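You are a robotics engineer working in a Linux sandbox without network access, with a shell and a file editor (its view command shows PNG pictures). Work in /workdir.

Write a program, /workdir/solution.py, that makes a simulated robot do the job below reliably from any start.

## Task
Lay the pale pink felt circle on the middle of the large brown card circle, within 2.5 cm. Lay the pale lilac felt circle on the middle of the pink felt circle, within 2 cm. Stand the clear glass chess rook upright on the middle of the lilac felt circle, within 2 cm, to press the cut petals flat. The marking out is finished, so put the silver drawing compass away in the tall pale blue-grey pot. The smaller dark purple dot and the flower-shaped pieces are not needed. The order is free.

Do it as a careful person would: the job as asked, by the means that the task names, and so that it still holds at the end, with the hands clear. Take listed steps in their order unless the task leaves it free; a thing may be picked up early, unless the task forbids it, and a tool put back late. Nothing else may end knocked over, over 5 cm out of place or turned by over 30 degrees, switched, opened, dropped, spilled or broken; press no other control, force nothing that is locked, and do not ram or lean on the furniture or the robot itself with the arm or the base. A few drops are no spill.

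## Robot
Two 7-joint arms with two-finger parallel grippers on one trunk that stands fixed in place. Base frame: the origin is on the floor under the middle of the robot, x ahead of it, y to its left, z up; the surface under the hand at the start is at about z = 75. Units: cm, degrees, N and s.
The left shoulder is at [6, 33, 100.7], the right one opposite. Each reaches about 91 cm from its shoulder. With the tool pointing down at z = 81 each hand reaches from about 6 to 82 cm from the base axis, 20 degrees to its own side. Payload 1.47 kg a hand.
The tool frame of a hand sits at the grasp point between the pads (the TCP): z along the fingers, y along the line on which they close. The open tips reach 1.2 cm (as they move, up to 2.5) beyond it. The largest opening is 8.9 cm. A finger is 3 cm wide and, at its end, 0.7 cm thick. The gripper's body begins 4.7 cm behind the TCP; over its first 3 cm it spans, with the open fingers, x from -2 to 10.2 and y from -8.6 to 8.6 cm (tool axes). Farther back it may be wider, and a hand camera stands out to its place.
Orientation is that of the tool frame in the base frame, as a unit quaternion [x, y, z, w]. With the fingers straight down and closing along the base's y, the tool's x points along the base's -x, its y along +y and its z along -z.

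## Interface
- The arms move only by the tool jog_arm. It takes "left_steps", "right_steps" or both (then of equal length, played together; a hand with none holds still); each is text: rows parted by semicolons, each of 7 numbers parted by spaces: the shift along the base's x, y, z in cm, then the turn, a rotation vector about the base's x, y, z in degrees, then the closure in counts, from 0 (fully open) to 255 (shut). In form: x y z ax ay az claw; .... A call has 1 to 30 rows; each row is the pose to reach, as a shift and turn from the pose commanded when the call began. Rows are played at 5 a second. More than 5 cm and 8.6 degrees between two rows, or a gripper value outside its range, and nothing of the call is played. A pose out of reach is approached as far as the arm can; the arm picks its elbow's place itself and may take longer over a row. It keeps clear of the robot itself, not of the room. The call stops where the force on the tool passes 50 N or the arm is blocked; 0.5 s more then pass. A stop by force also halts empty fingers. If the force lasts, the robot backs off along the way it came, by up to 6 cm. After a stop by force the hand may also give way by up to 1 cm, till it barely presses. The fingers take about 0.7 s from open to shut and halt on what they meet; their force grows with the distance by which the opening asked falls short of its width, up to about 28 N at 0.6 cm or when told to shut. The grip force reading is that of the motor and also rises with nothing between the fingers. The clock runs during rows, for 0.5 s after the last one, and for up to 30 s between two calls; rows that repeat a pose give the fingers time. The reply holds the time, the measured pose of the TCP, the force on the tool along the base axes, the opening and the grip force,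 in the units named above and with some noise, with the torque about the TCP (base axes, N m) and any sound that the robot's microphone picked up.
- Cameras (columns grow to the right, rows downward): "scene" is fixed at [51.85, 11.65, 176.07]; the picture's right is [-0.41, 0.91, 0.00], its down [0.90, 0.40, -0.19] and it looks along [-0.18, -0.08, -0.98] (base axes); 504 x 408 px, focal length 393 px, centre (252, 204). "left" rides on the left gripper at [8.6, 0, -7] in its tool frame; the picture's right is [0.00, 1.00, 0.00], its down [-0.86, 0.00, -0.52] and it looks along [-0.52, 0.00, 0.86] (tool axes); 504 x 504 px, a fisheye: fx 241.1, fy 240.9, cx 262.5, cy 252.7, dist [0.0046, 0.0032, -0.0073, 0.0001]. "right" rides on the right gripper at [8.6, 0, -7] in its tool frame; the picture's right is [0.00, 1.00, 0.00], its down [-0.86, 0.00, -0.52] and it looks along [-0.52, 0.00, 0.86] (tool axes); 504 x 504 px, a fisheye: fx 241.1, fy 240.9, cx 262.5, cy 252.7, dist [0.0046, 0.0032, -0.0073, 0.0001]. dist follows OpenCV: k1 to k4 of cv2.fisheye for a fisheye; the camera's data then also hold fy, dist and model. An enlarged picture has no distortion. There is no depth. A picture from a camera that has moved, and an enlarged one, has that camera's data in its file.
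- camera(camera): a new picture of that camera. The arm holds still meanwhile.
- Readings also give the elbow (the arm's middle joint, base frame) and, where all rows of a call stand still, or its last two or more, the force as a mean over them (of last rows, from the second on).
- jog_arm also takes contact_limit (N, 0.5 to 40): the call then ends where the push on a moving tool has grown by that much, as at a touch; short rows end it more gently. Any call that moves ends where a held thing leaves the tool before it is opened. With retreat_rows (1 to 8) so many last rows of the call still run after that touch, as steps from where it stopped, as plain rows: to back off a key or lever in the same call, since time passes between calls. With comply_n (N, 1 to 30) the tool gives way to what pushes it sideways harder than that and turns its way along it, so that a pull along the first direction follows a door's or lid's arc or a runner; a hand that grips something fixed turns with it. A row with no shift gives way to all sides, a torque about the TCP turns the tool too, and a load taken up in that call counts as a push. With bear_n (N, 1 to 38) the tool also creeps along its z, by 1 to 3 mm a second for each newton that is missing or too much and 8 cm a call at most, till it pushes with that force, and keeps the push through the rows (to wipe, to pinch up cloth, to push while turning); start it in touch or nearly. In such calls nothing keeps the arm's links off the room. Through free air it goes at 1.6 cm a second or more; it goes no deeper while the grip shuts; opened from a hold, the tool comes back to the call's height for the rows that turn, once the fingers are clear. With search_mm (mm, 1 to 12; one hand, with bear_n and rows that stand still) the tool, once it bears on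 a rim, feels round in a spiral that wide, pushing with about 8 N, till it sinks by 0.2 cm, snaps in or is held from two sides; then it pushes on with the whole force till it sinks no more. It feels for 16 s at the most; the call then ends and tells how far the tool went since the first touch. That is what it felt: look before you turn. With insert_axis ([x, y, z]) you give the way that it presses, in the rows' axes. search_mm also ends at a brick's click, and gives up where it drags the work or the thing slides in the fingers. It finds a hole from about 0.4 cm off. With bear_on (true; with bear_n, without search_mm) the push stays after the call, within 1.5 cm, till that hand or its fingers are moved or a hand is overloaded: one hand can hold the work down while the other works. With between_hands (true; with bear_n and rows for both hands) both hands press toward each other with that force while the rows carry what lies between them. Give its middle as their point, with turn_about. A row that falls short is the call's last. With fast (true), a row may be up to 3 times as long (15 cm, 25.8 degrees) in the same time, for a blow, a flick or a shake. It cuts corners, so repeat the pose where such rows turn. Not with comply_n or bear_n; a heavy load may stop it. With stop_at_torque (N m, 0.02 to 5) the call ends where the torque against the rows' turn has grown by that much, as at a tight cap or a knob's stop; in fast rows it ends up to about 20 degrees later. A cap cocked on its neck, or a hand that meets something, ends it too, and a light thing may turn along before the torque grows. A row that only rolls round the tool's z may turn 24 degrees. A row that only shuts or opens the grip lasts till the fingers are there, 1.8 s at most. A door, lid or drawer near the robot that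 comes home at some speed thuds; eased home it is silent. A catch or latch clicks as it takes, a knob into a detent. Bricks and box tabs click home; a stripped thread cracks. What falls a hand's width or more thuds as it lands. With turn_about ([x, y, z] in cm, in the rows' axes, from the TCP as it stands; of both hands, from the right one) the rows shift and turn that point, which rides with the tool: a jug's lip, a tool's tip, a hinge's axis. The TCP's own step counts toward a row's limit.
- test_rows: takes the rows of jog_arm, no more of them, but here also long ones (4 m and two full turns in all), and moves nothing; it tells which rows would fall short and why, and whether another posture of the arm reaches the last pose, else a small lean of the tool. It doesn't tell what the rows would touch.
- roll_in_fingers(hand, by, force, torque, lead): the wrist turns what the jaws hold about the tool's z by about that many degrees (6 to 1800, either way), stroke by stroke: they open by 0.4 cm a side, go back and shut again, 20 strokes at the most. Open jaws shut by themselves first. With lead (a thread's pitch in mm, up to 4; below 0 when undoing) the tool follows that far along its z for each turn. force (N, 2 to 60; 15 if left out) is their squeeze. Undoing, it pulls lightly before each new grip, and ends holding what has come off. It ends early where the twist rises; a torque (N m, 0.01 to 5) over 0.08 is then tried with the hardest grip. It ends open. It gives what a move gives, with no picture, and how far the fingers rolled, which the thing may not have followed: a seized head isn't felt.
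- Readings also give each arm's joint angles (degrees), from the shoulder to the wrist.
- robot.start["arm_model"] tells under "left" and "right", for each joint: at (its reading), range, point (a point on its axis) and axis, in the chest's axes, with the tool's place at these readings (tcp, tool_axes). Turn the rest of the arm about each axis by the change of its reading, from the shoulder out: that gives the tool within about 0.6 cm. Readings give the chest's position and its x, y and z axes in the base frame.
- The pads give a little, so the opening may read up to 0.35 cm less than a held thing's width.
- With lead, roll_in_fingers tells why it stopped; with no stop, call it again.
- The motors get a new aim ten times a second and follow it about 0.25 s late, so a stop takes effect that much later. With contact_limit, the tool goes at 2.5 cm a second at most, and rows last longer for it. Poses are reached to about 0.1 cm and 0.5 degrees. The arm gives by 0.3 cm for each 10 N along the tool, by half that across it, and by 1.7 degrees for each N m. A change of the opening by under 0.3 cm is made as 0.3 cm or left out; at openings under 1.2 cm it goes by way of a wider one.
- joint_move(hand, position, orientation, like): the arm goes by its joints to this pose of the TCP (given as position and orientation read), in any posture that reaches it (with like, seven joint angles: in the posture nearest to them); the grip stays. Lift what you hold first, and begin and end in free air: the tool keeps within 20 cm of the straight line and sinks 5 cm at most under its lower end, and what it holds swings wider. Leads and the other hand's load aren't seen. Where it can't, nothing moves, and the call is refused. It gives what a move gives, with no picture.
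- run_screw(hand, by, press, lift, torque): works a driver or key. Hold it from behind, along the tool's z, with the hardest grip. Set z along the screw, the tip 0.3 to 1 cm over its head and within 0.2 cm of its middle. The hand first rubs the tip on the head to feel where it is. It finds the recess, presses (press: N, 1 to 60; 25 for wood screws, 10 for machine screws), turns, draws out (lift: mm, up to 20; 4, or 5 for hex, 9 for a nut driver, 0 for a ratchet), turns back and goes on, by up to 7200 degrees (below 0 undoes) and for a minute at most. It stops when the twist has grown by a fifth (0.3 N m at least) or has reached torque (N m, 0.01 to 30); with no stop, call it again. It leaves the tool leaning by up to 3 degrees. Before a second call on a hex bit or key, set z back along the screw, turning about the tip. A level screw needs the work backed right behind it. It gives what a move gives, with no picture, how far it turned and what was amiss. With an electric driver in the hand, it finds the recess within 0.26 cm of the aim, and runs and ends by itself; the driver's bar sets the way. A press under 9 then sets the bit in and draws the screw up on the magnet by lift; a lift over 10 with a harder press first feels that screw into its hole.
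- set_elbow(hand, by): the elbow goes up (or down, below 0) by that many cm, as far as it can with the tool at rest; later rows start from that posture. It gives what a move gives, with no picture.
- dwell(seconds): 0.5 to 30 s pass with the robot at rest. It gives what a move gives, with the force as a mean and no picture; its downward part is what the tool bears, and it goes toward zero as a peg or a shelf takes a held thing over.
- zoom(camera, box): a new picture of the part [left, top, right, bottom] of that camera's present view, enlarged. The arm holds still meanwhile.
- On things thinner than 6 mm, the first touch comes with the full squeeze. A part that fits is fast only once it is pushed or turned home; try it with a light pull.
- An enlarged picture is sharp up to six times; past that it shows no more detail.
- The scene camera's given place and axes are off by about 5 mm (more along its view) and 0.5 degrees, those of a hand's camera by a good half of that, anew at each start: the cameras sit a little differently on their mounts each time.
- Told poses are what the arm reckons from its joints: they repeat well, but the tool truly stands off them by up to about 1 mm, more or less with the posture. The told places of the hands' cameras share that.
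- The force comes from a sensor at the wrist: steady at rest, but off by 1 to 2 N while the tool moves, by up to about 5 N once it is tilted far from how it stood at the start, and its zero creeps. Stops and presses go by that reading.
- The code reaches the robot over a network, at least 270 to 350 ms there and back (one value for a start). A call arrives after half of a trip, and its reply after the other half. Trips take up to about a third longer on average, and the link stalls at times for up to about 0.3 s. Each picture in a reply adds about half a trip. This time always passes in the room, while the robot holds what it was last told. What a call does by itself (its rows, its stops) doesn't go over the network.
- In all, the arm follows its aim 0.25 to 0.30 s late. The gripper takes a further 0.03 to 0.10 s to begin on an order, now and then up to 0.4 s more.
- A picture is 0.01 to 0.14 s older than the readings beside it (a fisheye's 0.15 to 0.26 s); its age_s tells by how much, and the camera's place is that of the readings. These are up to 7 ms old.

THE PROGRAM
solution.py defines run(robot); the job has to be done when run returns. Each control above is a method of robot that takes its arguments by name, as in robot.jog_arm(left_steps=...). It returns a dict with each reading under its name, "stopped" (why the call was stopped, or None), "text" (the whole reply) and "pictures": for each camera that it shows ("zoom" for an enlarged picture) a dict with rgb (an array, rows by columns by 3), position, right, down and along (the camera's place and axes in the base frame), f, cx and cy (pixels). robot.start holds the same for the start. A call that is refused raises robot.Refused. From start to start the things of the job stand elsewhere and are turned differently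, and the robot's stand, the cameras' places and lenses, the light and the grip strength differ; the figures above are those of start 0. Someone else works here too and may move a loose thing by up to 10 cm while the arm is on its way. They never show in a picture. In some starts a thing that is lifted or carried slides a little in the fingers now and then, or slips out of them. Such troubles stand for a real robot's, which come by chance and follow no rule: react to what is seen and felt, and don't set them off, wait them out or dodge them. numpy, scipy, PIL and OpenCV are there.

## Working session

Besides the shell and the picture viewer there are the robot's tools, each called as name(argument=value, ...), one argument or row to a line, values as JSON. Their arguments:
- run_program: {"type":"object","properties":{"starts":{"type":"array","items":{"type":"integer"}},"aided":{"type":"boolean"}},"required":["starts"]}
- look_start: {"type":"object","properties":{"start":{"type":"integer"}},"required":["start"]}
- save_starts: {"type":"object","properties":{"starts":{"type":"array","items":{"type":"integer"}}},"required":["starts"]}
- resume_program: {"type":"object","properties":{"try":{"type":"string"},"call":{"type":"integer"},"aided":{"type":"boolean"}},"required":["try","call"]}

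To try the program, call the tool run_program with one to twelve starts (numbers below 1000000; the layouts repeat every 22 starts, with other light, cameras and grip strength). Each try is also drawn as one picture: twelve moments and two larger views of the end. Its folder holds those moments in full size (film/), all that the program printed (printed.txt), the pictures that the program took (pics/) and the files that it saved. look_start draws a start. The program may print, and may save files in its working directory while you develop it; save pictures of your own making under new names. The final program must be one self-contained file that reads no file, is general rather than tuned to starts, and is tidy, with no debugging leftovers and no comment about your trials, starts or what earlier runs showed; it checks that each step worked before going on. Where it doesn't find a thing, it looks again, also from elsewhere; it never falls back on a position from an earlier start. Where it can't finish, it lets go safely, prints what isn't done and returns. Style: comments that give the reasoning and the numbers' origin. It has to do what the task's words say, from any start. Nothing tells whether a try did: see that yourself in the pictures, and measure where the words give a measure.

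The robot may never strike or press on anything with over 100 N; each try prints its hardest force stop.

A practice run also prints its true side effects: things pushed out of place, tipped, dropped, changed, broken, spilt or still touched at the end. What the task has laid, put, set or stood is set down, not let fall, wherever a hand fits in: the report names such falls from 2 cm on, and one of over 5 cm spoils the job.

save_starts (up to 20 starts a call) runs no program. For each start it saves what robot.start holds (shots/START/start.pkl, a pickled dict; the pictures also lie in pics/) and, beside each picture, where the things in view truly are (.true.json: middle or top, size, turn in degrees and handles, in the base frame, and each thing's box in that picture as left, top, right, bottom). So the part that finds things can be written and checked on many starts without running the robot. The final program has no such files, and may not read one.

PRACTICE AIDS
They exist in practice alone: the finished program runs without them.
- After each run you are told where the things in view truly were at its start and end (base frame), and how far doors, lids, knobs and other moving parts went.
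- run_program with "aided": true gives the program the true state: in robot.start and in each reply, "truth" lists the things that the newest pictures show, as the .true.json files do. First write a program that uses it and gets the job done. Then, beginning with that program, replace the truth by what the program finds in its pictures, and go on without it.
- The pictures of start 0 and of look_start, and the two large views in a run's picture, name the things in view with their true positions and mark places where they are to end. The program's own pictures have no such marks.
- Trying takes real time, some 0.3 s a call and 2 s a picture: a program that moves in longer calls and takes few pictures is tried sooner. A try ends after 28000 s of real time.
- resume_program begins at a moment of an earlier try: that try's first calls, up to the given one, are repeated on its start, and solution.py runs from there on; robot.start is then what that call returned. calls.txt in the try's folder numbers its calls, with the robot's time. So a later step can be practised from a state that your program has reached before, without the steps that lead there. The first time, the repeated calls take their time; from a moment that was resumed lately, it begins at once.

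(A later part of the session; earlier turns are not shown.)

run_program(
  starts=[5000,5001,5002,5003,5004,5005],
)

```text
start 5000: the program ran to its end; ended at 310 s after 160 calls; force stops 0; side effects: none; picture: runs/034_start5000/film.png
truly, at the start (base frame, cm): pink felt circle middle [35.0, -17.5, 75.1], its own corners [[32.9, -15.4, 75.1], [32.9, -19.6, 75.1], [37.1, -19.6, 75.1], [37.1, -15.4, 75.1]], 100% lying open; large card circle middle [54.0, -16.0, 75.0], its own corners [[48.3, -10.3, 75.0], [48.3, -21.7, 75.0], [59.7, -21.7, 75.0], [59.7, -10.3, 75.0]], 100% lying open; lilac felt circle middle [35.0, -24.5, 75.1], its own corners [[32.9, -22.4, 75.1], [32.9, -26.6, 75.1], [37.1, -26.6, 75.1], [37.1, -22.4, 75.1]], 100% lying open; glass chess rook middle [45.1, -0.3, 77.8], turned -146.0 degrees; drawing compass middle [32.7, -7.6, 75.4], turned 127.0 degrees; pencil pot middle [64.0, 16.0, 79.7], turned -90.0 degrees; lilac felt sheet middle [36.4, 26.4, 75.4], its own corners [[26.8, 37.4, 75.3], [24.7, 15.8, 75.1], [45.6, 13.3, 75.4], [44.8, 39.8, 75.4]], 100% lying open; cutting mat middle [44.6, 20.6, 75.1], turned -90.0 degrees; medium card circle middle [50.5, 14.3, 75.3], its own corners [[48.3, 16.5, 75.3], [48.3, 12.2, 75.3], [52.7, 12.2, 75.3], [52.7, 16.5, 75.3]], 100% lying open; short pencil middle [49.5, 24.5, 75.7], turned -78.0 degrees; small white felt dot middle [41.5, -18.5, 75.1], its own corners [[40.1, -17.1, 75.1], [40.1, -19.9, 75.1], [42.9, -19.9, 75.1], [42.9, -17.1, 75.1]], 100% lying open; small card circle middle [54.6, 8.9, 75.3], its own corners [[53.2, 10.3, 75.3], [53.2, 7.5, 75.3], [55.9, 7.5, 75.3], [55.9, 10.3, 75.3]], 100% lying open; compass leg middle [34.8, -4.6, 75.3],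 turned to 48.1 degrees (shut 8.0, open 90.0); pink felt sheet middle [37.2, 37.8, 75.4], its own corners [[25.7, 46.0, 75.1], [24.6, 32.8, 75.1], [44.0, 25.4, 75.5], [47.0, 52.1, 75.2]], 100% lying open; glue gun switch middle [35.0, -48.0, 87.6], slid to 0.0 (shut 0.0, open 1.2); light felt leaf middle [41.5, -27.0, 75.1], its own corners [[40.2, -24.5, 75.1], [40.8, -28.4, 75.1], [42.8, -29.5, 75.1], [42.2, -25.6, 75.1]], 100% lying open
truly, at the end (base frame, cm): pink felt circle middle [53.9, -16.4, 75.3], its own corners [[51.6, -14.5, 75.6], [51.9, -18.6, 75.4], [56.2, -18.3, 75.4], [55.8, -14.1, 75.3]], 100% lying open; large card circle middle [53.9, -16.1, 75.0], its own corners [[48.2, -10.3, 75.0], [48.1, -21.8, 75.0], [59.6, -21.9, 75.0], [59.7, -10.4, 75.0]], 100% lying open; lilac felt circle middle [54.1, -16.4, 75.5], its own corners [[51.9, -14.5, 75.9], [52.0, -18.5, 75.6], [56.2, -18.3, 75.8], [56.1, -14.2, 75.5]], 100% lying open; glass chess rook middle [54.4, -16.4, 77.9], turned -144.0 degrees; drawing compass middle [65.2, 17.7, 80.5], turned -36.0 degrees; pencil pot middle [64.0, 16.0, 79.7], turned -90.0 degrees; glue gun switch middle [35.0, -48.0, 87.6], slid to 0.0 (shut 0.0, open 1.2); glue stick middle [35.0, -54.6, 85.7], slid to 0.0 (shut 0.0, open 6.8); cordless glue gun middle [35.0, -45.9, 81.1], turned -90.0 degrees; pink felt sheet middle [37.2, 37.8, 75.4], its own corners [[25.7, 46.0, 75.1], [24.6, 32.8, 75.1], [44.0, 25.4, 75.5], [47.0, 52.1, 75.2]], 100% lying open; pink felt flower middle [28.0, -37.0, 75.1], its own corners [[26.3, -34.7, 75.1], [25.2, -37.9, 75.1], [30.8, -37.9, 75.1], [29.7, -34.7, 75.1]], 100% lying open; coral felt flower middle [33.8, -31.8, 75.1], its own corners [[32.1, -29.5, 75.1], [31.0, -32.7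, 75.1], [36.6, -32.7, 75.1], [35.5, -29.5, 75.1]], 100% lying open; small purple felt dot middle [27.0, -31.0, 75.1], its own corners [[25.6, -29.6, 75.1], [25.6, -32.4, 75.1], [28.4, -32.4, 75.1], [28.4, -29.6, 75.1]], 100% lying open; lilac felt sheet middle [36.4, 26.4, 75.4], its own corners [[26.8, 37.4, 75.3], [24.7, 15.8, 75.1], [45.6, 13.3, 75.4], [44.8, 39.8, 75.4]], 100% lying open; light felt leaf middle [41.5, -27.0, 75.1], its own corners [[40.2, -24.5, 75.1], [40.8, -28.4, 75.1], [42.8, -29.5, 75.1], [42.2, -25.6, 75.1]], 100% lying open; dark felt leaf middle [46.2, -31.6, 75.1], its own corners [[43.5, -30.2, 75.1], [44.6, -32.3, 75.1], [48.5, -32.8, 75.1], [47.4, -30.7, 75.1]], 100% lying open
truly, parts that move: compass leg turns from 8 (shut) to 90 (open) degrees: 48.1 at the start, 15.2 to 48.1 on the way, 15.2 at the end; glue gun switch slides from 0 (shut) to 12 (open) mm: 0 at the start, 0 to 0 on the way, 0 at the end; doll leg turns from -12 (shut) to 85 (open) degrees: -0 at the start, -0 to -0 on the way, -0 at the end; doll ear turns from -60 (shut) to 60 (open) degrees: 0.1 at the start, 0.1 to 0.1 on the way, 0.1 at the end; glue gun trigger slides from 0 (shut) to 12 (open) mm: -0 at the start, -0 to -0 on the way, -0 at the end; glue stick slides from 0 (shut) to 68 (open) mm: 0 at the start, 0 to 0 on the way, 0 at the end
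Done: the stack is built, and the compass is in the pot.

start 5001: the program ran to its end; ended at 328 s after 169 calls; force stops 0; side effects: none; picture: runs/034_start5001/film.png
truly, at the start (base frame, cm): pink felt circle middle [35.0, -22.5, 75.1], its own corners [[32.9, -20.4, 75.1], [32.9, -24.6, 75.1], [37.1, -24.6, 75.1], [37.1, -20.4, 75.1]], 100% lying open; large card circle middle [54.0, -21.0, 75.0], its own corners [[48.3, -15.3, 75.0], [48.3, -26.7, 75.0], [59.7, -26.7, 75.0], [59.7, -15.3, 75.0]], 100% lying open; lilac felt circle middle [35.0, -29.5, 75.1], its own corners [[32.9, -27.4, 75.1], [32.9, -31.6, 75.1], [37.1, -31.6, 75.1], [37.1, -27.4, 75.1]], 100% lying open; glass chess rook middle [32.2, -4.4, 77.8], turned 159.0 degrees; drawing compass middle [36.8, -11.6, 75.4], turned 177.0 degrees; pencil pot middle [64.4, 19.2, 79.7], turned 91.0 degrees; compass leg middle [35.9, -8.1, 75.5], turned to 48.1 degrees (shut 8.0, open 90.0); small white felt dot middle [41.5, -23.5, 75.1], its own corners [[40.1, -22.1, 75.1], [40.1, -24.9, 75.1], [42.9, -24.9, 75.1], [42.9, -22.1, 75.1]], 100% lying open; light felt leaf middle [41.5, -32.0, 75.1], its own corners [[40.2, -29.5, 75.1], [40.8, -33.4, 75.1], [42.8, -34.5, 75.1], [42.2, -30.6, 75.1]], 100% lying open; cutting mat middle [44.6, 15.6, 75.1], turned -90.0 degrees; coral felt flower middle [33.8, -36.8, 75.1], its own corners [[32.1, -34.5, 75.1], [31.0, -37.7, 75.1], [36.6, -37.7, 75.1], [35.5, -34.5, 75.1]], 100% lying open; medium card circle middle [50.5, 9.3, 75.3], its own corners [[48.3, 11.5, 75.3], [48.3, 7.2, 75.3], [52.7, 7.2, 75.3], [52.7, 11.5, 75.3]], 100% lying open; small purple felt dot middle [27.0, -36.0, 75.1], its own corners [[25.6, -34.6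, 75.1], [25.6, -37.4, 75.1], [28.4, -37.4, 75.1], [28.4, -34.6, 75.1]], 100% lying open; lilac felt sheet middle [36.4, 21.4, 75.4], its own corners [[26.8, 32.4, 75.3], [24.7, 10.8, 75.1], [45.6, 8.3, 75.4], [44.8, 34.8, 75.4]], 100% lying open; dark felt leaf middle [46.2, -36.6, 75.1], its own corners [[43.5, -35.2, 75.1], [44.6, -37.3, 75.1], [48.5, -37.8, 75.1], [47.4, -35.7, 75.1]], 100% lying open; short pencil middle [49.5, 19.5, 75.7], turned -78.0 degrees
truly, at the end (base frame, cm): pink felt circle middle [53.6, -21.2, 75.3], its own corners [[51.4, -19.1, 75.5], [51.4, -23.2, 75.5], [55.7, -23.2, 75.6], [55.7, -19.1, 75.3]], 100% lying open; large card circle middle [53.9, -21.3, 75.0], its own corners [[48.2, -15.5, 75.0], [48.2, -27.0, 75.0], [59.6, -27.0, 75.0], [59.6, -15.5, 75.0]], 100% lying open; lilac felt circle middle [53.4, -21.1, 75.5], its own corners [[51.3, -19.2, 75.7], [51.4, -23.2, 75.8], [55.6, -23.1, 75.9], [55.5, -19.1, 75.6]], 100% lying open; glass chess rook middle [53.4, -21.1, 77.9], turned 154.0 degrees; drawing compass middle [66.7, 20.4, 80.7], turned -72.0 degrees; pencil pot middle [64.4, 19.2, 79.7], turned 91.0 degrees; glue gun switch middle [35.0, -53.0, 87.6], slid to 0.0 (shut 0.0, open 1.2); cordless glue gun middle [35.0, -50.9, 81.1], turned -90.0 degrees; glue stick middle [35.0, -59.6, 85.7], slid to 0.0 (shut 0.0, open 6.8); coral felt flower middle [33.8, -36.8, 75.1], its own corners [[32.1, -34.5, 75.1], [31.0, -37.7, 75.1], [36.6, -37.7, 75.1], [35.5, -34.5, 75.1]], 100% lying open; pink felt flower middle [28.0, -42.0, 75.1], its own corners [[26.3, -39.7, 75.1], [25.2, -42.9, 75.1], [30.8, -42.9, 75.1], [29.7, -39.7, 75.1]], 100% lying open; small purple felt dot middle [27.0, -36.0, 75.1], its own corners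 [[25.6, -34.6, 75.1], [25.6, -37.4, 75.1], [28.4, -37.4, 75.1], [28.4, -34.6, 75.1]], 100% lying open; pink felt sheet middle [37.2, 32.8, 75.4], its own corners [[25.7, 41.0, 75.1], [24.6, 27.8, 75.1], [44.0, 20.4, 75.5], [47.0, 47.1, 75.2]], 100% lying open; light felt leaf middle [41.5, -32.0, 75.1], its own corners [[40.2, -29.5, 75.1], [40.8, -33.4, 75.1], [42.8, -34.5, 75.1], [42.2, -30.6, 75.1]], 100% lying open; blue felt offcut middle [42.1, 51.2, 75.1], its own corners [[32.6, 46.6, 75.1], [30.5, 41.8, 75.1], [48.6, 43.7, 75.1], [49.7, 69.1, 75.1]], 100% lying open; dark felt leaf middle [46.2, -36.6, 75.1], its own corners [[43.5, -35.2, 75.1], [44.6, -37.3, 75.1], [48.5, -37.8, 75.1], [47.4, -35.7, 75.1]], 100% lying open
truly, parts that move: compass leg turns from 8 (shut) to 90 (open) degrees: 48.1 at the start, 15.8 to 48.1 on the way, 15.8 at the end; doll ear turns from -60 (shut) to 60 (open) degrees: 0.1 at the start, 0.1 to 0.1 on the way, 0.1 at the end; doll leg turns from -12 (shut) to 85 (open) degrees: -0 at the start, -0 to -0 on the way, -0 at the end; near doll arm turns from -40 (shut) to 170 (open) degrees: 0 at the start, 0 to 0 on the way, 0 at the end; glue gun switch slides from 0 (shut) to 12 (open) mm: 0 at the start, 0 to 0 on the way, 0 at the end; glue gun trigger slides from 0 (shut) to 12 (open) mm: -0 at the start, -0 to -0 on the way, -0 at the end; glue stick slides from 0 (shut) to 68 (open) mm: 0 at the start, 0 to 0 on the way, 0 at the end
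Done: the stack is built, and the compass is in the pot.

start 5002: the program ran to its end; ended at 350 s after 183 calls; force stops 0; side effects: none; picture: runs/034_start5002/film.png
truly, at the start (base frame, cm): pink felt circle middle [45.0, -12.5, 75.1], its own corners [[42.9, -10.4, 75.1], [42.9, -14.6, 75.1], [47.1, -14.6, 75.1], [47.1, -10.4, 75.1]], 100% lying open; large card circle middle [64.0, -11.0, 75.0], its own corners [[58.3, -5.3, 75.0], [58.3, -16.7, 75.0], [69.7, -16.7, 75.0], [69.7, -5.3, 75.0]], 100% lying open; lilac felt circle middle [45.0, -19.5, 75.1], its own corners [[42.9, -17.4, 75.1], [42.9, -21.6, 75.1], [47.1, -21.6, 75.1], [47.1, -17.4, 75.1]], 100% lying open; glass chess rook middle [46.7, 4.8, 77.8], turned 70.0 degrees; drawing compass middle [52.9, -1.1, 75.4], turned 2.0 degrees; pencil pot middle [74.0, 21.0, 79.7], turned -90.0 degrees; lilac felt sheet middle [46.4, 31.4, 75.4], its own corners [[36.8, 42.4, 75.3], [34.7, 20.8, 75.1], [55.6, 18.3, 75.4], [54.8, 44.8, 75.4]], 100% lying open; cutting mat middle [54.6, 25.6, 75.1], turned -90.0 degrees; small purple felt dot middle [37.0, -26.0, 75.1], its own corners [[35.6, -24.6, 75.1], [35.6, -27.4, 75.1], [38.4, -27.4, 75.1], [38.4, -24.6, 75.1]], 100% lying open; small white felt dot middle [51.5, -13.5, 75.1], its own corners [[50.1, -12.1, 75.1], [50.1, -14.9, 75.1], [52.9, -14.9, 75.1], [52.9, -12.1, 75.1]], 100% lying open; coral felt flower middle [43.8, -26.8, 75.1], its own corners [[42.1, -24.5, 75.1], [41.0, -27.7, 75.1], [46.6, -27.7, 75.1], [45.5, -24.5, 75.1]], 100% lying open; short pencil middle [59.5, 29.5, 75.7], turned -78.0 degrees; pink felt sheet middle [47.2, 42.8, 75.4], its own corners [[35.8, 51.0, 75.1], [34.6, 37.8, 75.1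], [54.0, 30.4, 75.5], [57.0, 57.1, 75.2]], 100% lying open; glue gun switch middle [45.0, -43.0, 87.6], slid to 0.0 (shut 0.0, open 1.2); light felt leaf middle [51.5, -22.1, 75.1], its own corners [[50.2, -19.6, 75.1], [50.8, -23.4, 75.1], [52.8, -24.5, 75.1], [52.2, -20.6, 75.1]], 100% lying open; medium card circle middle [60.5, 19.3, 75.3], its own corners [[58.3, 21.5, 75.3], [58.3, 17.2, 75.3], [62.7, 17.2, 75.3], [62.7, 21.5, 75.3]], 100% lying open
truly, at the end (base frame, cm): pink felt circle middle [63.6, -11.2, 75.3], its own corners [[61.6, -9.1, 75.6], [61.3, -13.2, 75.4], [65.5, -13.4, 75.6], [65.8, -9.3, 75.2]], 100% lying open; large card circle middle [63.8, -11.1, 75.0], its own corners [[58.1, -5.3, 75.0], [58.1, -16.8, 75.0], [69.5, -16.8, 75.0], [69.5, -5.4, 75.0]], 100% lying open; lilac felt circle middle [63.6, -11.3, 75.5], its own corners [[61.6, -9.2, 75.8], [61.5, -13.2, 75.7], [65.7, -13.3, 75.8], [65.8, -9.3, 75.4]], 100% lying open; glass chess rook middle [63.6, -11.2, 77.9], turned 75.0 degrees; drawing compass middle [75.2, 22.3, 80.5], turned -34.0 degrees; pencil pot middle [74.0, 21.0, 79.7], turned -90.0 degrees; glue gun switch middle [45.0, -43.0, 87.6], slid to 0.0 (shut 0.0, open 1.2); glue stick middle [45.0, -49.6, 85.7], slid to 0.0 (shut 0.0, open 6.8); cordless glue gun middle [45.0, -40.9, 81.1], turned -90.0 degrees; pink felt flower middle [38.0, -32.0, 75.1], its own corners [[36.3, -29.7, 75.1], [35.2, -32.9, 75.1], [40.8, -32.9, 75.1], [39.7, -29.7, 75.1]], 100% lying open; pink felt sheet middle [47.2, 42.8, 75.4], its own corners [[35.8, 51.0, 75.1], [34.6, 37.8, 75.1], [54.0, 30.4, 75.5], [57.0, 57.1, 75.2]], 100% lying open; small purple felt dot middle [37.0, -26.0, 75.1], its own corners [[35.6, -24.6, 75.1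], [35.6, -27.4, 75.1], [38.4, -27.4, 75.1], [38.4, -24.6, 75.1]], 100% lying open; lilac felt sheet middle [46.4, 31.4, 75.4], its own corners [[36.8, 42.4, 75.3], [34.7, 20.8, 75.1], [55.6, 18.3, 75.4], [54.8, 44.8, 75.4]], 100% lying open; coral felt flower middle [43.8, -26.8, 75.1], its own corners [[42.1, -24.5, 75.1], [41.0, -27.7, 75.1], [46.6, -27.7, 75.1], [45.5, -24.5, 75.1]], 100% lying open; light felt leaf middle [51.5, -22.1, 75.1], its own corners [[50.2, -19.6, 75.1], [50.8, -23.4, 75.1], [52.8, -24.5, 75.1], [52.2, -20.6, 75.1]], 100% lying open; cutting mat middle [54.6, 25.6, 75.1], turned -90.0 degrees
truly, parts that move: glue gun switch slides from 0 (shut) to 12 (open) mm: 0 at the start, 0 to 0 on the way, 0 at the end; compass leg turns from 8 (shut) to 90 (open) degrees: 48.1 at the start, 16.4 to 48.1 on the way, 16.4 at the end; glue gun trigger slides from 0 (shut) to 12 (open) mm: -0 at the start, -0 to -0 on the way, -0 at the end; glue stick slides from 0 (shut) to 68 (open) mm: 0 at the start, 0 to 0 on the way, 0 at the end
Done: the stack is built, and the compass is in the pot.

start 5003: the program ran to its end; ended at 395 s after 217 calls; force stops 0; side effects: none; picture: runs/034_start5003/film.png
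truly, at the start (base frame, cm): pink felt circle middle [39.9, -7.7, 75.1], its own corners [[37.8, -5.5, 75.1], [37.8, -9.7, 75.1], [42.0, -9.8, 75.1], [42.1, -5.6, 75.1]], 100% lying open; large card circle middle [59.0, -6.0, 75.0], its own corners [[53.3, -0.3, 75.0], [53.3, -11.7, 75.0], [64.7, -11.7, 75.0], [64.7, -0.3, 75.0]], 100% lying open; lilac felt circle middle [40.0, -14.5, 75.1], its own corners [[37.9, -12.4, 75.1], [37.9, -16.6, 75.1], [42.1, -16.6, 75.1], [42.1, -12.4, 75.1]], 100% lying open; glass chess rook middle [48.2, 21.4, 77.8], turned -171.0 degrees; drawing compass middle [42.0, 2.8, 75.4], turned 8.0 degrees; pencil pot middle [69.3, 31.0, 79.7], turned -175.0 degrees; compass leg middle [43.6, -0.5, 75.3], turned to 48.1 degrees (shut 8.0, open 90.0); small white felt dot middle [46.5, -8.5, 75.1], its own corners [[45.1, -7.1, 75.1], [45.1, -9.9, 75.1], [47.9, -9.9, 75.1], [47.9, -7.1, 75.1]], 100% lying open; light felt leaf middle [46.5, -17.1, 75.1], its own corners [[45.2, -14.6, 75.1], [45.8, -18.4, 75.1], [47.8, -19.5, 75.1], [47.2, -15.6, 75.1]], 100% lying open; lilac felt sheet middle [41.4, 36.4, 75.4], its own corners [[31.8, 47.4, 75.3], [29.7, 25.8, 75.1], [50.6, 23.3, 75.4], [49.8, 49.8, 75.4]], 100% lying open; cutting mat middle [49.6, 30.6, 75.1], turned -90.0 degrees; coral felt flower middle [38.8, -21.8, 75.1], its own corners [[37.1, -19.5, 75.1], [36.0, -22.7, 75.1], [41.6, -22.7, 75.1], [40.5, -19.5, 75.1]], 100% lying open; small purple felt dot middle [32.0, -21.0, 75.1], its own corners [[30.6, -19.6, 75.1], [30.6, -22.4, 75.1], [33.4, -22.4, 75.1], [33.4, -19.6, 75.1]], 100% lying open; medium card circle middle [55.5, 24.3, 75.3], its own corners [[53.3, 26.5, 75.3], [53.3, 22.2, 75.3], [57.7, 22.2, 75.3],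 [57.7, 26.5, 75.3]], 100% lying open; dark felt leaf middle [51.2, -21.6, 75.1], its own corners [[48.5, -20.2, 75.1], [49.6, -22.3, 75.1], [53.5, -22.8, 75.1], [52.4, -20.7, 75.1]], 100% lying open; short pencil middle [54.5, 34.5, 75.7], turned -78.0 degrees
truly, at the end (base frame, cm): pink felt circle middle [58.3, -6.3, 75.3], its own corners [[56.1, -4.4, 75.6], [56.3, -8.5, 75.3], [60.5, -8.3, 75.4], [60.3, -4.1, 75.2]], 100% lying open; large card circle middle [58.8, -6.1, 75.0], its own corners [[53.1, -0.4, 75.0], [53.1, -11.9, 75.0], [64.5, -11.8, 75.0], [64.5, -0.4, 75.0]], 100% lying open; lilac felt circle middle [58.5, -6.2, 75.4], its own corners [[56.3, -4.3, 75.8], [56.5, -8.4, 75.4], [60.7, -8.1, 75.6], [60.5, -3.9, 75.4]], 100% lying open; glass chess rook middle [58.8, -6.2, 77.9], turned -179.0 degrees; drawing compass middle [70.8, 32.2, 80.5], turned -44.0 degrees; pencil pot middle [69.3, 31.0, 79.7], turned -175.0 degrees; glue gun switch middle [40.0, -38.0, 87.6], slid to 0.0 (shut 0.0, open 1.2); glue stick middle [40.0, -44.6, 85.7], slid to 0.0 (shut 0.0, open 6.8); cordless glue gun middle [40.0, -35.9, 81.1], turned -90.0 degrees; work light switch middle [40.6, -66.4, 98.4], turned to 14.0 degrees (shut -14.0, open 14.0); lilac felt sheet middle [41.4, 36.4, 75.4], its own corners [[31.8, 47.4, 75.3], [29.7, 25.8, 75.1], [50.6, 23.3, 75.4], [49.8, 49.8, 75.4]], 100% lying open; pink felt sheet middle [42.2, 47.8, 75.4], its own corners [[30.8, 56.0, 75.1], [29.6, 42.8, 75.1], [49.0, 35.4, 75.5], [52.0, 62.1, 75.2]], 100% lying open; pink felt flower middle [33.0, -27.0, 75.1], its own corners [[31.3, -24.7, 75.1], [30.2, -27.9, 75.1], [35.8, -27.9, 75.1], [34.7, -24.7, 75.1]], 100% lying open; small purple felt dot middle [32.0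, -21.0, 75.1], its own corners [[30.6, -19.6, 75.1], [30.6, -22.4, 75.1], [33.4, -22.4, 75.1], [33.4, -19.6, 75.1]], 100% lying open; coral felt flower middle [38.8, -21.8, 75.1], its own corners [[37.1, -19.5, 75.1], [36.0, -22.7, 75.1], [41.6, -22.7, 75.1], [40.5, -19.5, 75.1]], 100% lying open; cutting mat middle [49.6, 30.6, 75.1], turned -90.0 degrees
truly, parts that move: compass leg turns from 8 (shut) to 90 (open) degrees: 48.1 at the start, 19.4 to 48.1 on the way, 19.4 at the end; glue gun switch slides from 0 (shut) to 12 (open) mm: 0 at the start, 0 to 0 on the way, 0 at the end; glue stick slides from 0 (shut) to 68 (open) mm: 0 at the start, 0 to 0 on the way, 0 at the end; glue gun trigger slides from 0 (shut) to 12 (open) mm: -0 at the start, -0 to -0 on the way, -0 at the end; work light switch turns from -14 (shut) to 14 (open) degrees: 14 at the start, 14 to 14 on the way, 14 at the end
Done: the stack is built, and the compass is in the pot.

start 5004: the program ran to its end; ended at 327 s after 168 calls; force stops 0; side effects: none; picture: runs/034_start5004/film.png
truly, at the start (base frame, cm): pink felt circle middle [40.0, -17.5, 75.1], its own corners [[37.9, -15.4, 75.1], [37.9, -19.6, 75.1], [42.1, -19.6, 75.1], [42.1, -15.4, 75.1]], 100% lying open; large card circle middle [59.0, -16.0, 75.0], its own corners [[53.3, -10.3, 75.0], [53.3, -21.7, 75.0], [64.7, -21.7, 75.0], [64.7, -10.3, 75.0]], 100% lying open; lilac felt circle middle [40.0, -24.5, 75.1], its own corners [[37.9, -22.4, 75.1], [37.9, -26.6, 75.1], [42.1, -26.6, 75.1], [42.1, -22.4, 75.1]], 100% lying open; glass chess rook middle [51.0, 8.3, 77.8], turned -150.0 degrees; drawing compass middle [31.6, -16.7, 75.4], turned -103.0 degrees; pencil pot middle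 [69.0, 16.0, 79.7], turned -90.0 degrees; compass leg middle [27.9, -17.0, 75.1], turned to 48.1 degrees (shut 8.0, open 90.0); small white felt dot middle [46.5, -18.5, 75.1], its own corners [[45.1, -17.1, 75.1], [45.1, -19.9, 75.1], [47.9, -19.9, 75.1], [47.9, -17.1, 75.1]], 100% lying open; small purple felt dot middle [32.0, -31.0, 75.1], its own corners [[30.6, -29.6, 75.1], [30.6, -32.4, 75.1], [33.4, -32.4, 75.1], [33.4, -29.6, 75.1]], 100% lying open; lilac felt sheet middle [41.4, 26.4, 75.4], its own corners [[31.8, 37.4, 75.3], [29.7, 15.8, 75.1], [50.6, 13.3, 75.4], [49.8, 39.8, 75.4]], 100% lying open; glue gun switch middle [40.0, -48.0, 87.6], slid to 0.0 (shut 0.0, open 1.2); coral felt flower middle [38.8, -31.8, 75.1], its own corners [[37.1, -29.5, 75.1], [36.0, -32.7, 75.1], [41.6, -32.7, 75.1], [40.5, -29.5, 75.1]], 100% lying open; light felt leaf middle [46.5, -27.0, 75.1], its own corners [[45.2, -24.5, 75.1], [45.8, -28.4, 75.1], [47.8, -29.5, 75.1], [47.2, -25.6, 75.1]], 100% lying open; cutting mat middle [49.6, 20.6, 75.1], turned -90.0 degrees; pink felt flower middle [33.0, -37.0, 75.1], its own corners [[31.3, -34.7, 75.1], [30.2, -37.9, 75.1], [35.8, -37.9, 75.1], [34.7, -34.7, 75.1]], 100% lying open; glue gun trigger middle [40.0, -46.2, 82.1], slid to -0.0 (shut 0.0, open 1.2)
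truly, at the end (base frame, cm): pink felt circle middle [58.7, -16.6, 75.3], its own corners [[56.5, -14.6, 75.4], [56.7, -18.7, 75.5], [60.9, -18.5, 75.6], [60.8, -14.4, 75.2]], 100% lying open; large card circle middle [58.8, -16.1, 75.0], its own corners [[53.1, -10.4, 75.0], [53.1, -21.8, 75.0], [64.5, -21.8, 75.0], [64.5, -10.4, 75.0]], 100% lying open; lilac felt circle middle [58.8, -16.5, 75.5], its own corners [[56.7, -14.5, 75.7], [56.7, -18.6, 75.8], [60.9, -18.5, 75.9], [60.9, -14.4, 75.4]], 100% lying open; glass chess rook middle [59.0, -16.3, 77.9], turned -149.0 degrees; drawing compass middle [71.1, 16.6, 80.7], turned -67.0 degrees; pencil pot middle [69.0, 16.0, 79.7], turned -90.0 degrees; glue gun switch middle [40.0, -48.0, 87.6], slid to 0.0 (shut 0.0, open 1.2); glue stick middle [40.0, -54.6, 85.7], slid to 0.0 (shut 0.0, open 6.8); cordless glue gun middle [40.0, -45.9, 81.1], turned -90.0 degrees; pink felt flower middle [33.0, -37.0, 75.1], its own corners [[31.3, -34.7, 75.1], [30.2, -37.9, 75.1], [35.8, -37.9, 75.1], [34.7, -34.7, 75.1]], 100% lying open; small purple felt dot middle [32.0, -31.0, 75.1], its own corners [[30.6, -29.6, 75.1], [30.6, -32.4, 75.1], [33.4, -32.4, 75.1], [33.4, -29.6, 75.1]], 100% lying open; pink felt sheet middle [42.2, 37.8, 75.4], its own corners [[30.7, 46.0, 75.1], [29.6, 32.8, 75.1], [49.0, 25.4, 75.5], [52.0, 52.1, 75.2]], 100% lying open; coral felt flower middle [38.8, -31.8, 75.1], its own corners [[37.1, -29.5, 75.1], [36.0, -32.7, 75.1], [41.6, -32.7, 75.1], [40.5, -29.5, 75.1]], 100% lying open; lilac felt sheet middle [41.4, 26.4, 75.4], its own corners [[31.8, 37.4, 75.3], [29.7, 15.8, 75.1], [50.6, 13.3, 75.4], [49.8, 39.8, 75.4]], 100% lying open; light felt leaf middle [46.5, -27.0, 75.1],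 its own corners [[45.2, -24.5, 75.1], [45.8, -28.4, 75.1], [47.8, -29.5, 75.1], [47.2, -25.6, 75.1]], 100% lying open; dark felt leaf middle [51.2, -31.6, 75.1], its own corners [[48.5, -30.2, 75.1], [49.6, -32.3, 75.1], [53.5, -32.8, 75.1], [52.4, -30.7, 75.1]], 100% lying open
truly, parts that move: compass leg turns from 8 (shut) to 90 (open) degrees: 48.1 at the start, 15.9 to 48.1 on the way, 15.9 at the end; glue gun switch slides from 0 (shut) to 12 (open) mm: 0 at the start, 0 to 0 on the way, 0 at the end; glue gun trigger slides from 0 (shut) to 12 (open) mm: -0 at the start, -0 to -0 on the way, -0 at the end; glue stick slides from 0 (shut) to 68 (open) mm: 0 at the start, 0 to 0 on the way, 0 at the end
Done: the stack is built, and the compass is in the pot.

start 5005: the program ran to its end; ended at 321 s after 165 calls; force stops 0; side effects: none; picture: runs/034_start5005/film.png
truly, at the start (base frame, cm): pink felt circle middle [35.0, -17.5, 75.1], its own corners [[32.9, -15.4, 75.1], [32.9, -19.6, 75.1], [37.1, -19.6, 75.1], [37.1, -15.4, 75.1]], 100% lying open; large card circle middle [54.0, -16.0, 75.0], its own corners [[48.3, -10.3, 75.0], [48.3, -21.7, 75.0], [59.7, -21.7, 75.0], [59.7, -10.3, 75.0]], 100% lying open; lilac felt circle middle [35.0, -24.5, 75.1], its own corners [[32.9, -22.4, 75.1], [32.9, -26.6, 75.1], [37.1, -26.6, 75.1], [37.1, -22.4, 75.1]], 100% lying open; glass chess rook middle [40.9, 5.1, 77.8], turned -65.0 degrees; drawing compass middle [30.7, -7.9, 75.4], turned -150.0 degrees; pencil pot middle [64.0, 16.0, 79.7], turned -90.0 degrees; small white felt dot middle [41.5, -18.5, 75.1], its own corners [[40.1, -17.1, 75.1], [40.1, -19.9, 75.1], [42.9, -19.9, 75.1], [42.9, -17.1, 75.1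]], 100% lying open; compass leg middle [28.0, -5.4, 75.5], turned to 48.1 degrees (shut 8.0, open 90.0); light felt leaf middle [41.5, -27.1, 75.1], its own corners [[40.2, -24.6, 75.1], [40.8, -28.4, 75.1], [42.8, -29.5, 75.1], [42.2, -25.6, 75.1]], 100% lying open; lilac felt sheet middle [36.4, 26.4, 75.4], its own corners [[26.8, 37.4, 75.3], [24.7, 15.8, 75.1], [45.6, 13.3, 75.4], [44.8, 39.8, 75.4]], 100% lying open; cutting mat middle [44.6, 20.6, 75.1], turned -90.0 degrees; glue gun switch middle [35.0, -48.0, 87.6], slid to 0.0 (shut 0.0, open 1.2); coral felt flower middle [33.8, -31.8, 75.1], its own corners [[32.1, -29.5, 75.1], [31.0, -32.7, 75.1], [36.6, -32.7, 75.1], [35.5, -29.5, 75.1]], 100% lying open; small purple felt dot middle [27.0, -31.0, 75.1], its own corners [[25.6, -29.6, 75.1], [25.6, -32.4, 75.1], [28.4, -32.4, 75.1], [28.4, -29.6, 75.1]], 100% lying open; short pencil middle [49.5, 24.5, 75.7], turned -78.0 degrees; medium card circle middle [50.5, 14.3, 75.3], its own corners [[48.3, 16.5, 75.3], [48.3, 12.2, 75.3], [52.7, 12.2, 75.3], [52.7, 16.5, 75.3]], 100% lying open
truly, at the end (base frame, cm): pink felt circle middle [53.5, -16.3, 75.3], its own corners [[51.2, -14.4, 75.5], [51.5, -18.5, 75.4], [55.8, -18.2, 75.7], [55.5, -14.1, 75.3]], 100% lying open; large card circle middle [53.8, -16.1, 75.0], its own corners [[48.1, -10.3, 75.0], [48.0, -21.8, 75.0], [59.5, -21.8, 75.0], [59.6, -10.4, 75.0]], 100% lying open; lilac felt circle middle [53.2, -16.3, 75.5], its own corners [[51.0, -14.4, 75.8], [51.2, -18.5, 75.6], [55.4, -18.1, 75.9], [55.2, -14.1, 75.5]], 100% lying open; glass chess rook middle [53.3, -16.2, 77.9], turned -64.0 degrees; drawing compass middle [66.1, 17.3, 80.8], turned -64.0 degrees; pencil pot middle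 [64.0, 16.0, 79.7], turned -90.0 degrees; glue gun switch middle [35.0, -48.0, 87.6], slid to 0.0 (shut 0.0, open 1.2); glue stick middle [35.0, -54.6, 85.7], slid to 0.0 (shut 0.0, open 6.8); cordless glue gun middle [35.0, -45.9, 81.1], turned -90.0 degrees; pink felt sheet middle [37.2, 37.8, 75.4], its own corners [[25.8, 46.0, 75.1], [24.6, 32.8, 75.1], [44.0, 25.4, 75.5], [47.0, 52.1, 75.2]], 100% lying open; pink felt flower middle [28.0, -37.0, 75.1], its own corners [[26.3, -34.7, 75.1], [25.2, -37.9, 75.1], [30.8, -37.9, 75.1], [29.7, -34.7, 75.1]], 100% lying open; coral felt flower middle [33.8, -31.8, 75.1], its own corners [[32.1, -29.5, 75.1], [31.0, -32.7, 75.1], [36.6, -32.7, 75.1], [35.5, -29.5, 75.1]], 100% lying open; small purple felt dot middle [27.0, -31.0, 75.1], its own corners [[25.6, -29.6, 75.1], [25.6, -32.4, 75.1], [28.4, -32.4, 75.1], [28.4, -29.6, 75.1]], 100% lying open; lilac felt sheet middle [36.4, 26.4, 75.4], its own corners [[26.8, 37.4, 75.3], [24.7, 15.8, 75.1], [45.6, 13.3, 75.4], [44.8, 39.8, 75.4]], 100% lying open; light felt leaf middle [41.5, -27.1, 75.1], its own corners [[40.2, -24.6, 75.1], [40.8, -28.4, 75.1], [42.8, -29.5, 75.1], [42.2, -25.6, 75.1]], 100% lying open; dark felt leaf middle [46.2, -31.6, 75.1], its own corners [[43.5, -30.2, 75.1], [44.6, -32.3, 75.1], [48.5, -32.8, 75.1], [47.4, -30.7, 75.1]], 100% lying open
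truly, parts that move: compass leg turns from 8 (shut) to 90 (open) degrees: 48.1 at the start, 16.5 to 48.1 on the way, 16.5 at the end; glue gun switch slides from 0 (shut) to 12 (open) mm: 0 at the start, 0 to 0 on the way, 0 at the end; doll leg turns from -12 (shut) to 85 (open) degrees: -0 at the start, -0 to -0 on the way, -0 at the end; doll ear turns from -60 (shut) to 60 (open) degrees: 0.1 at the start, 0.1 to 0.1 on the way, 0.1 at the end; near doll arm turns from -40 (shut) to 170 (open) degrees: 0 at the start, 0 to 0 on the way, 0 at the end; glue gun trigger slides from 0 (shut) to 12 (open) mm: -0 at the start, -0 to -0 on the way, -0 at the end; glue stick slides from 0 (shut) to 68 (open) mm: 0 at the start, 0 to 0 on the way, 0 at the end
Done: the stack is built, and the compass is in the pot.
```

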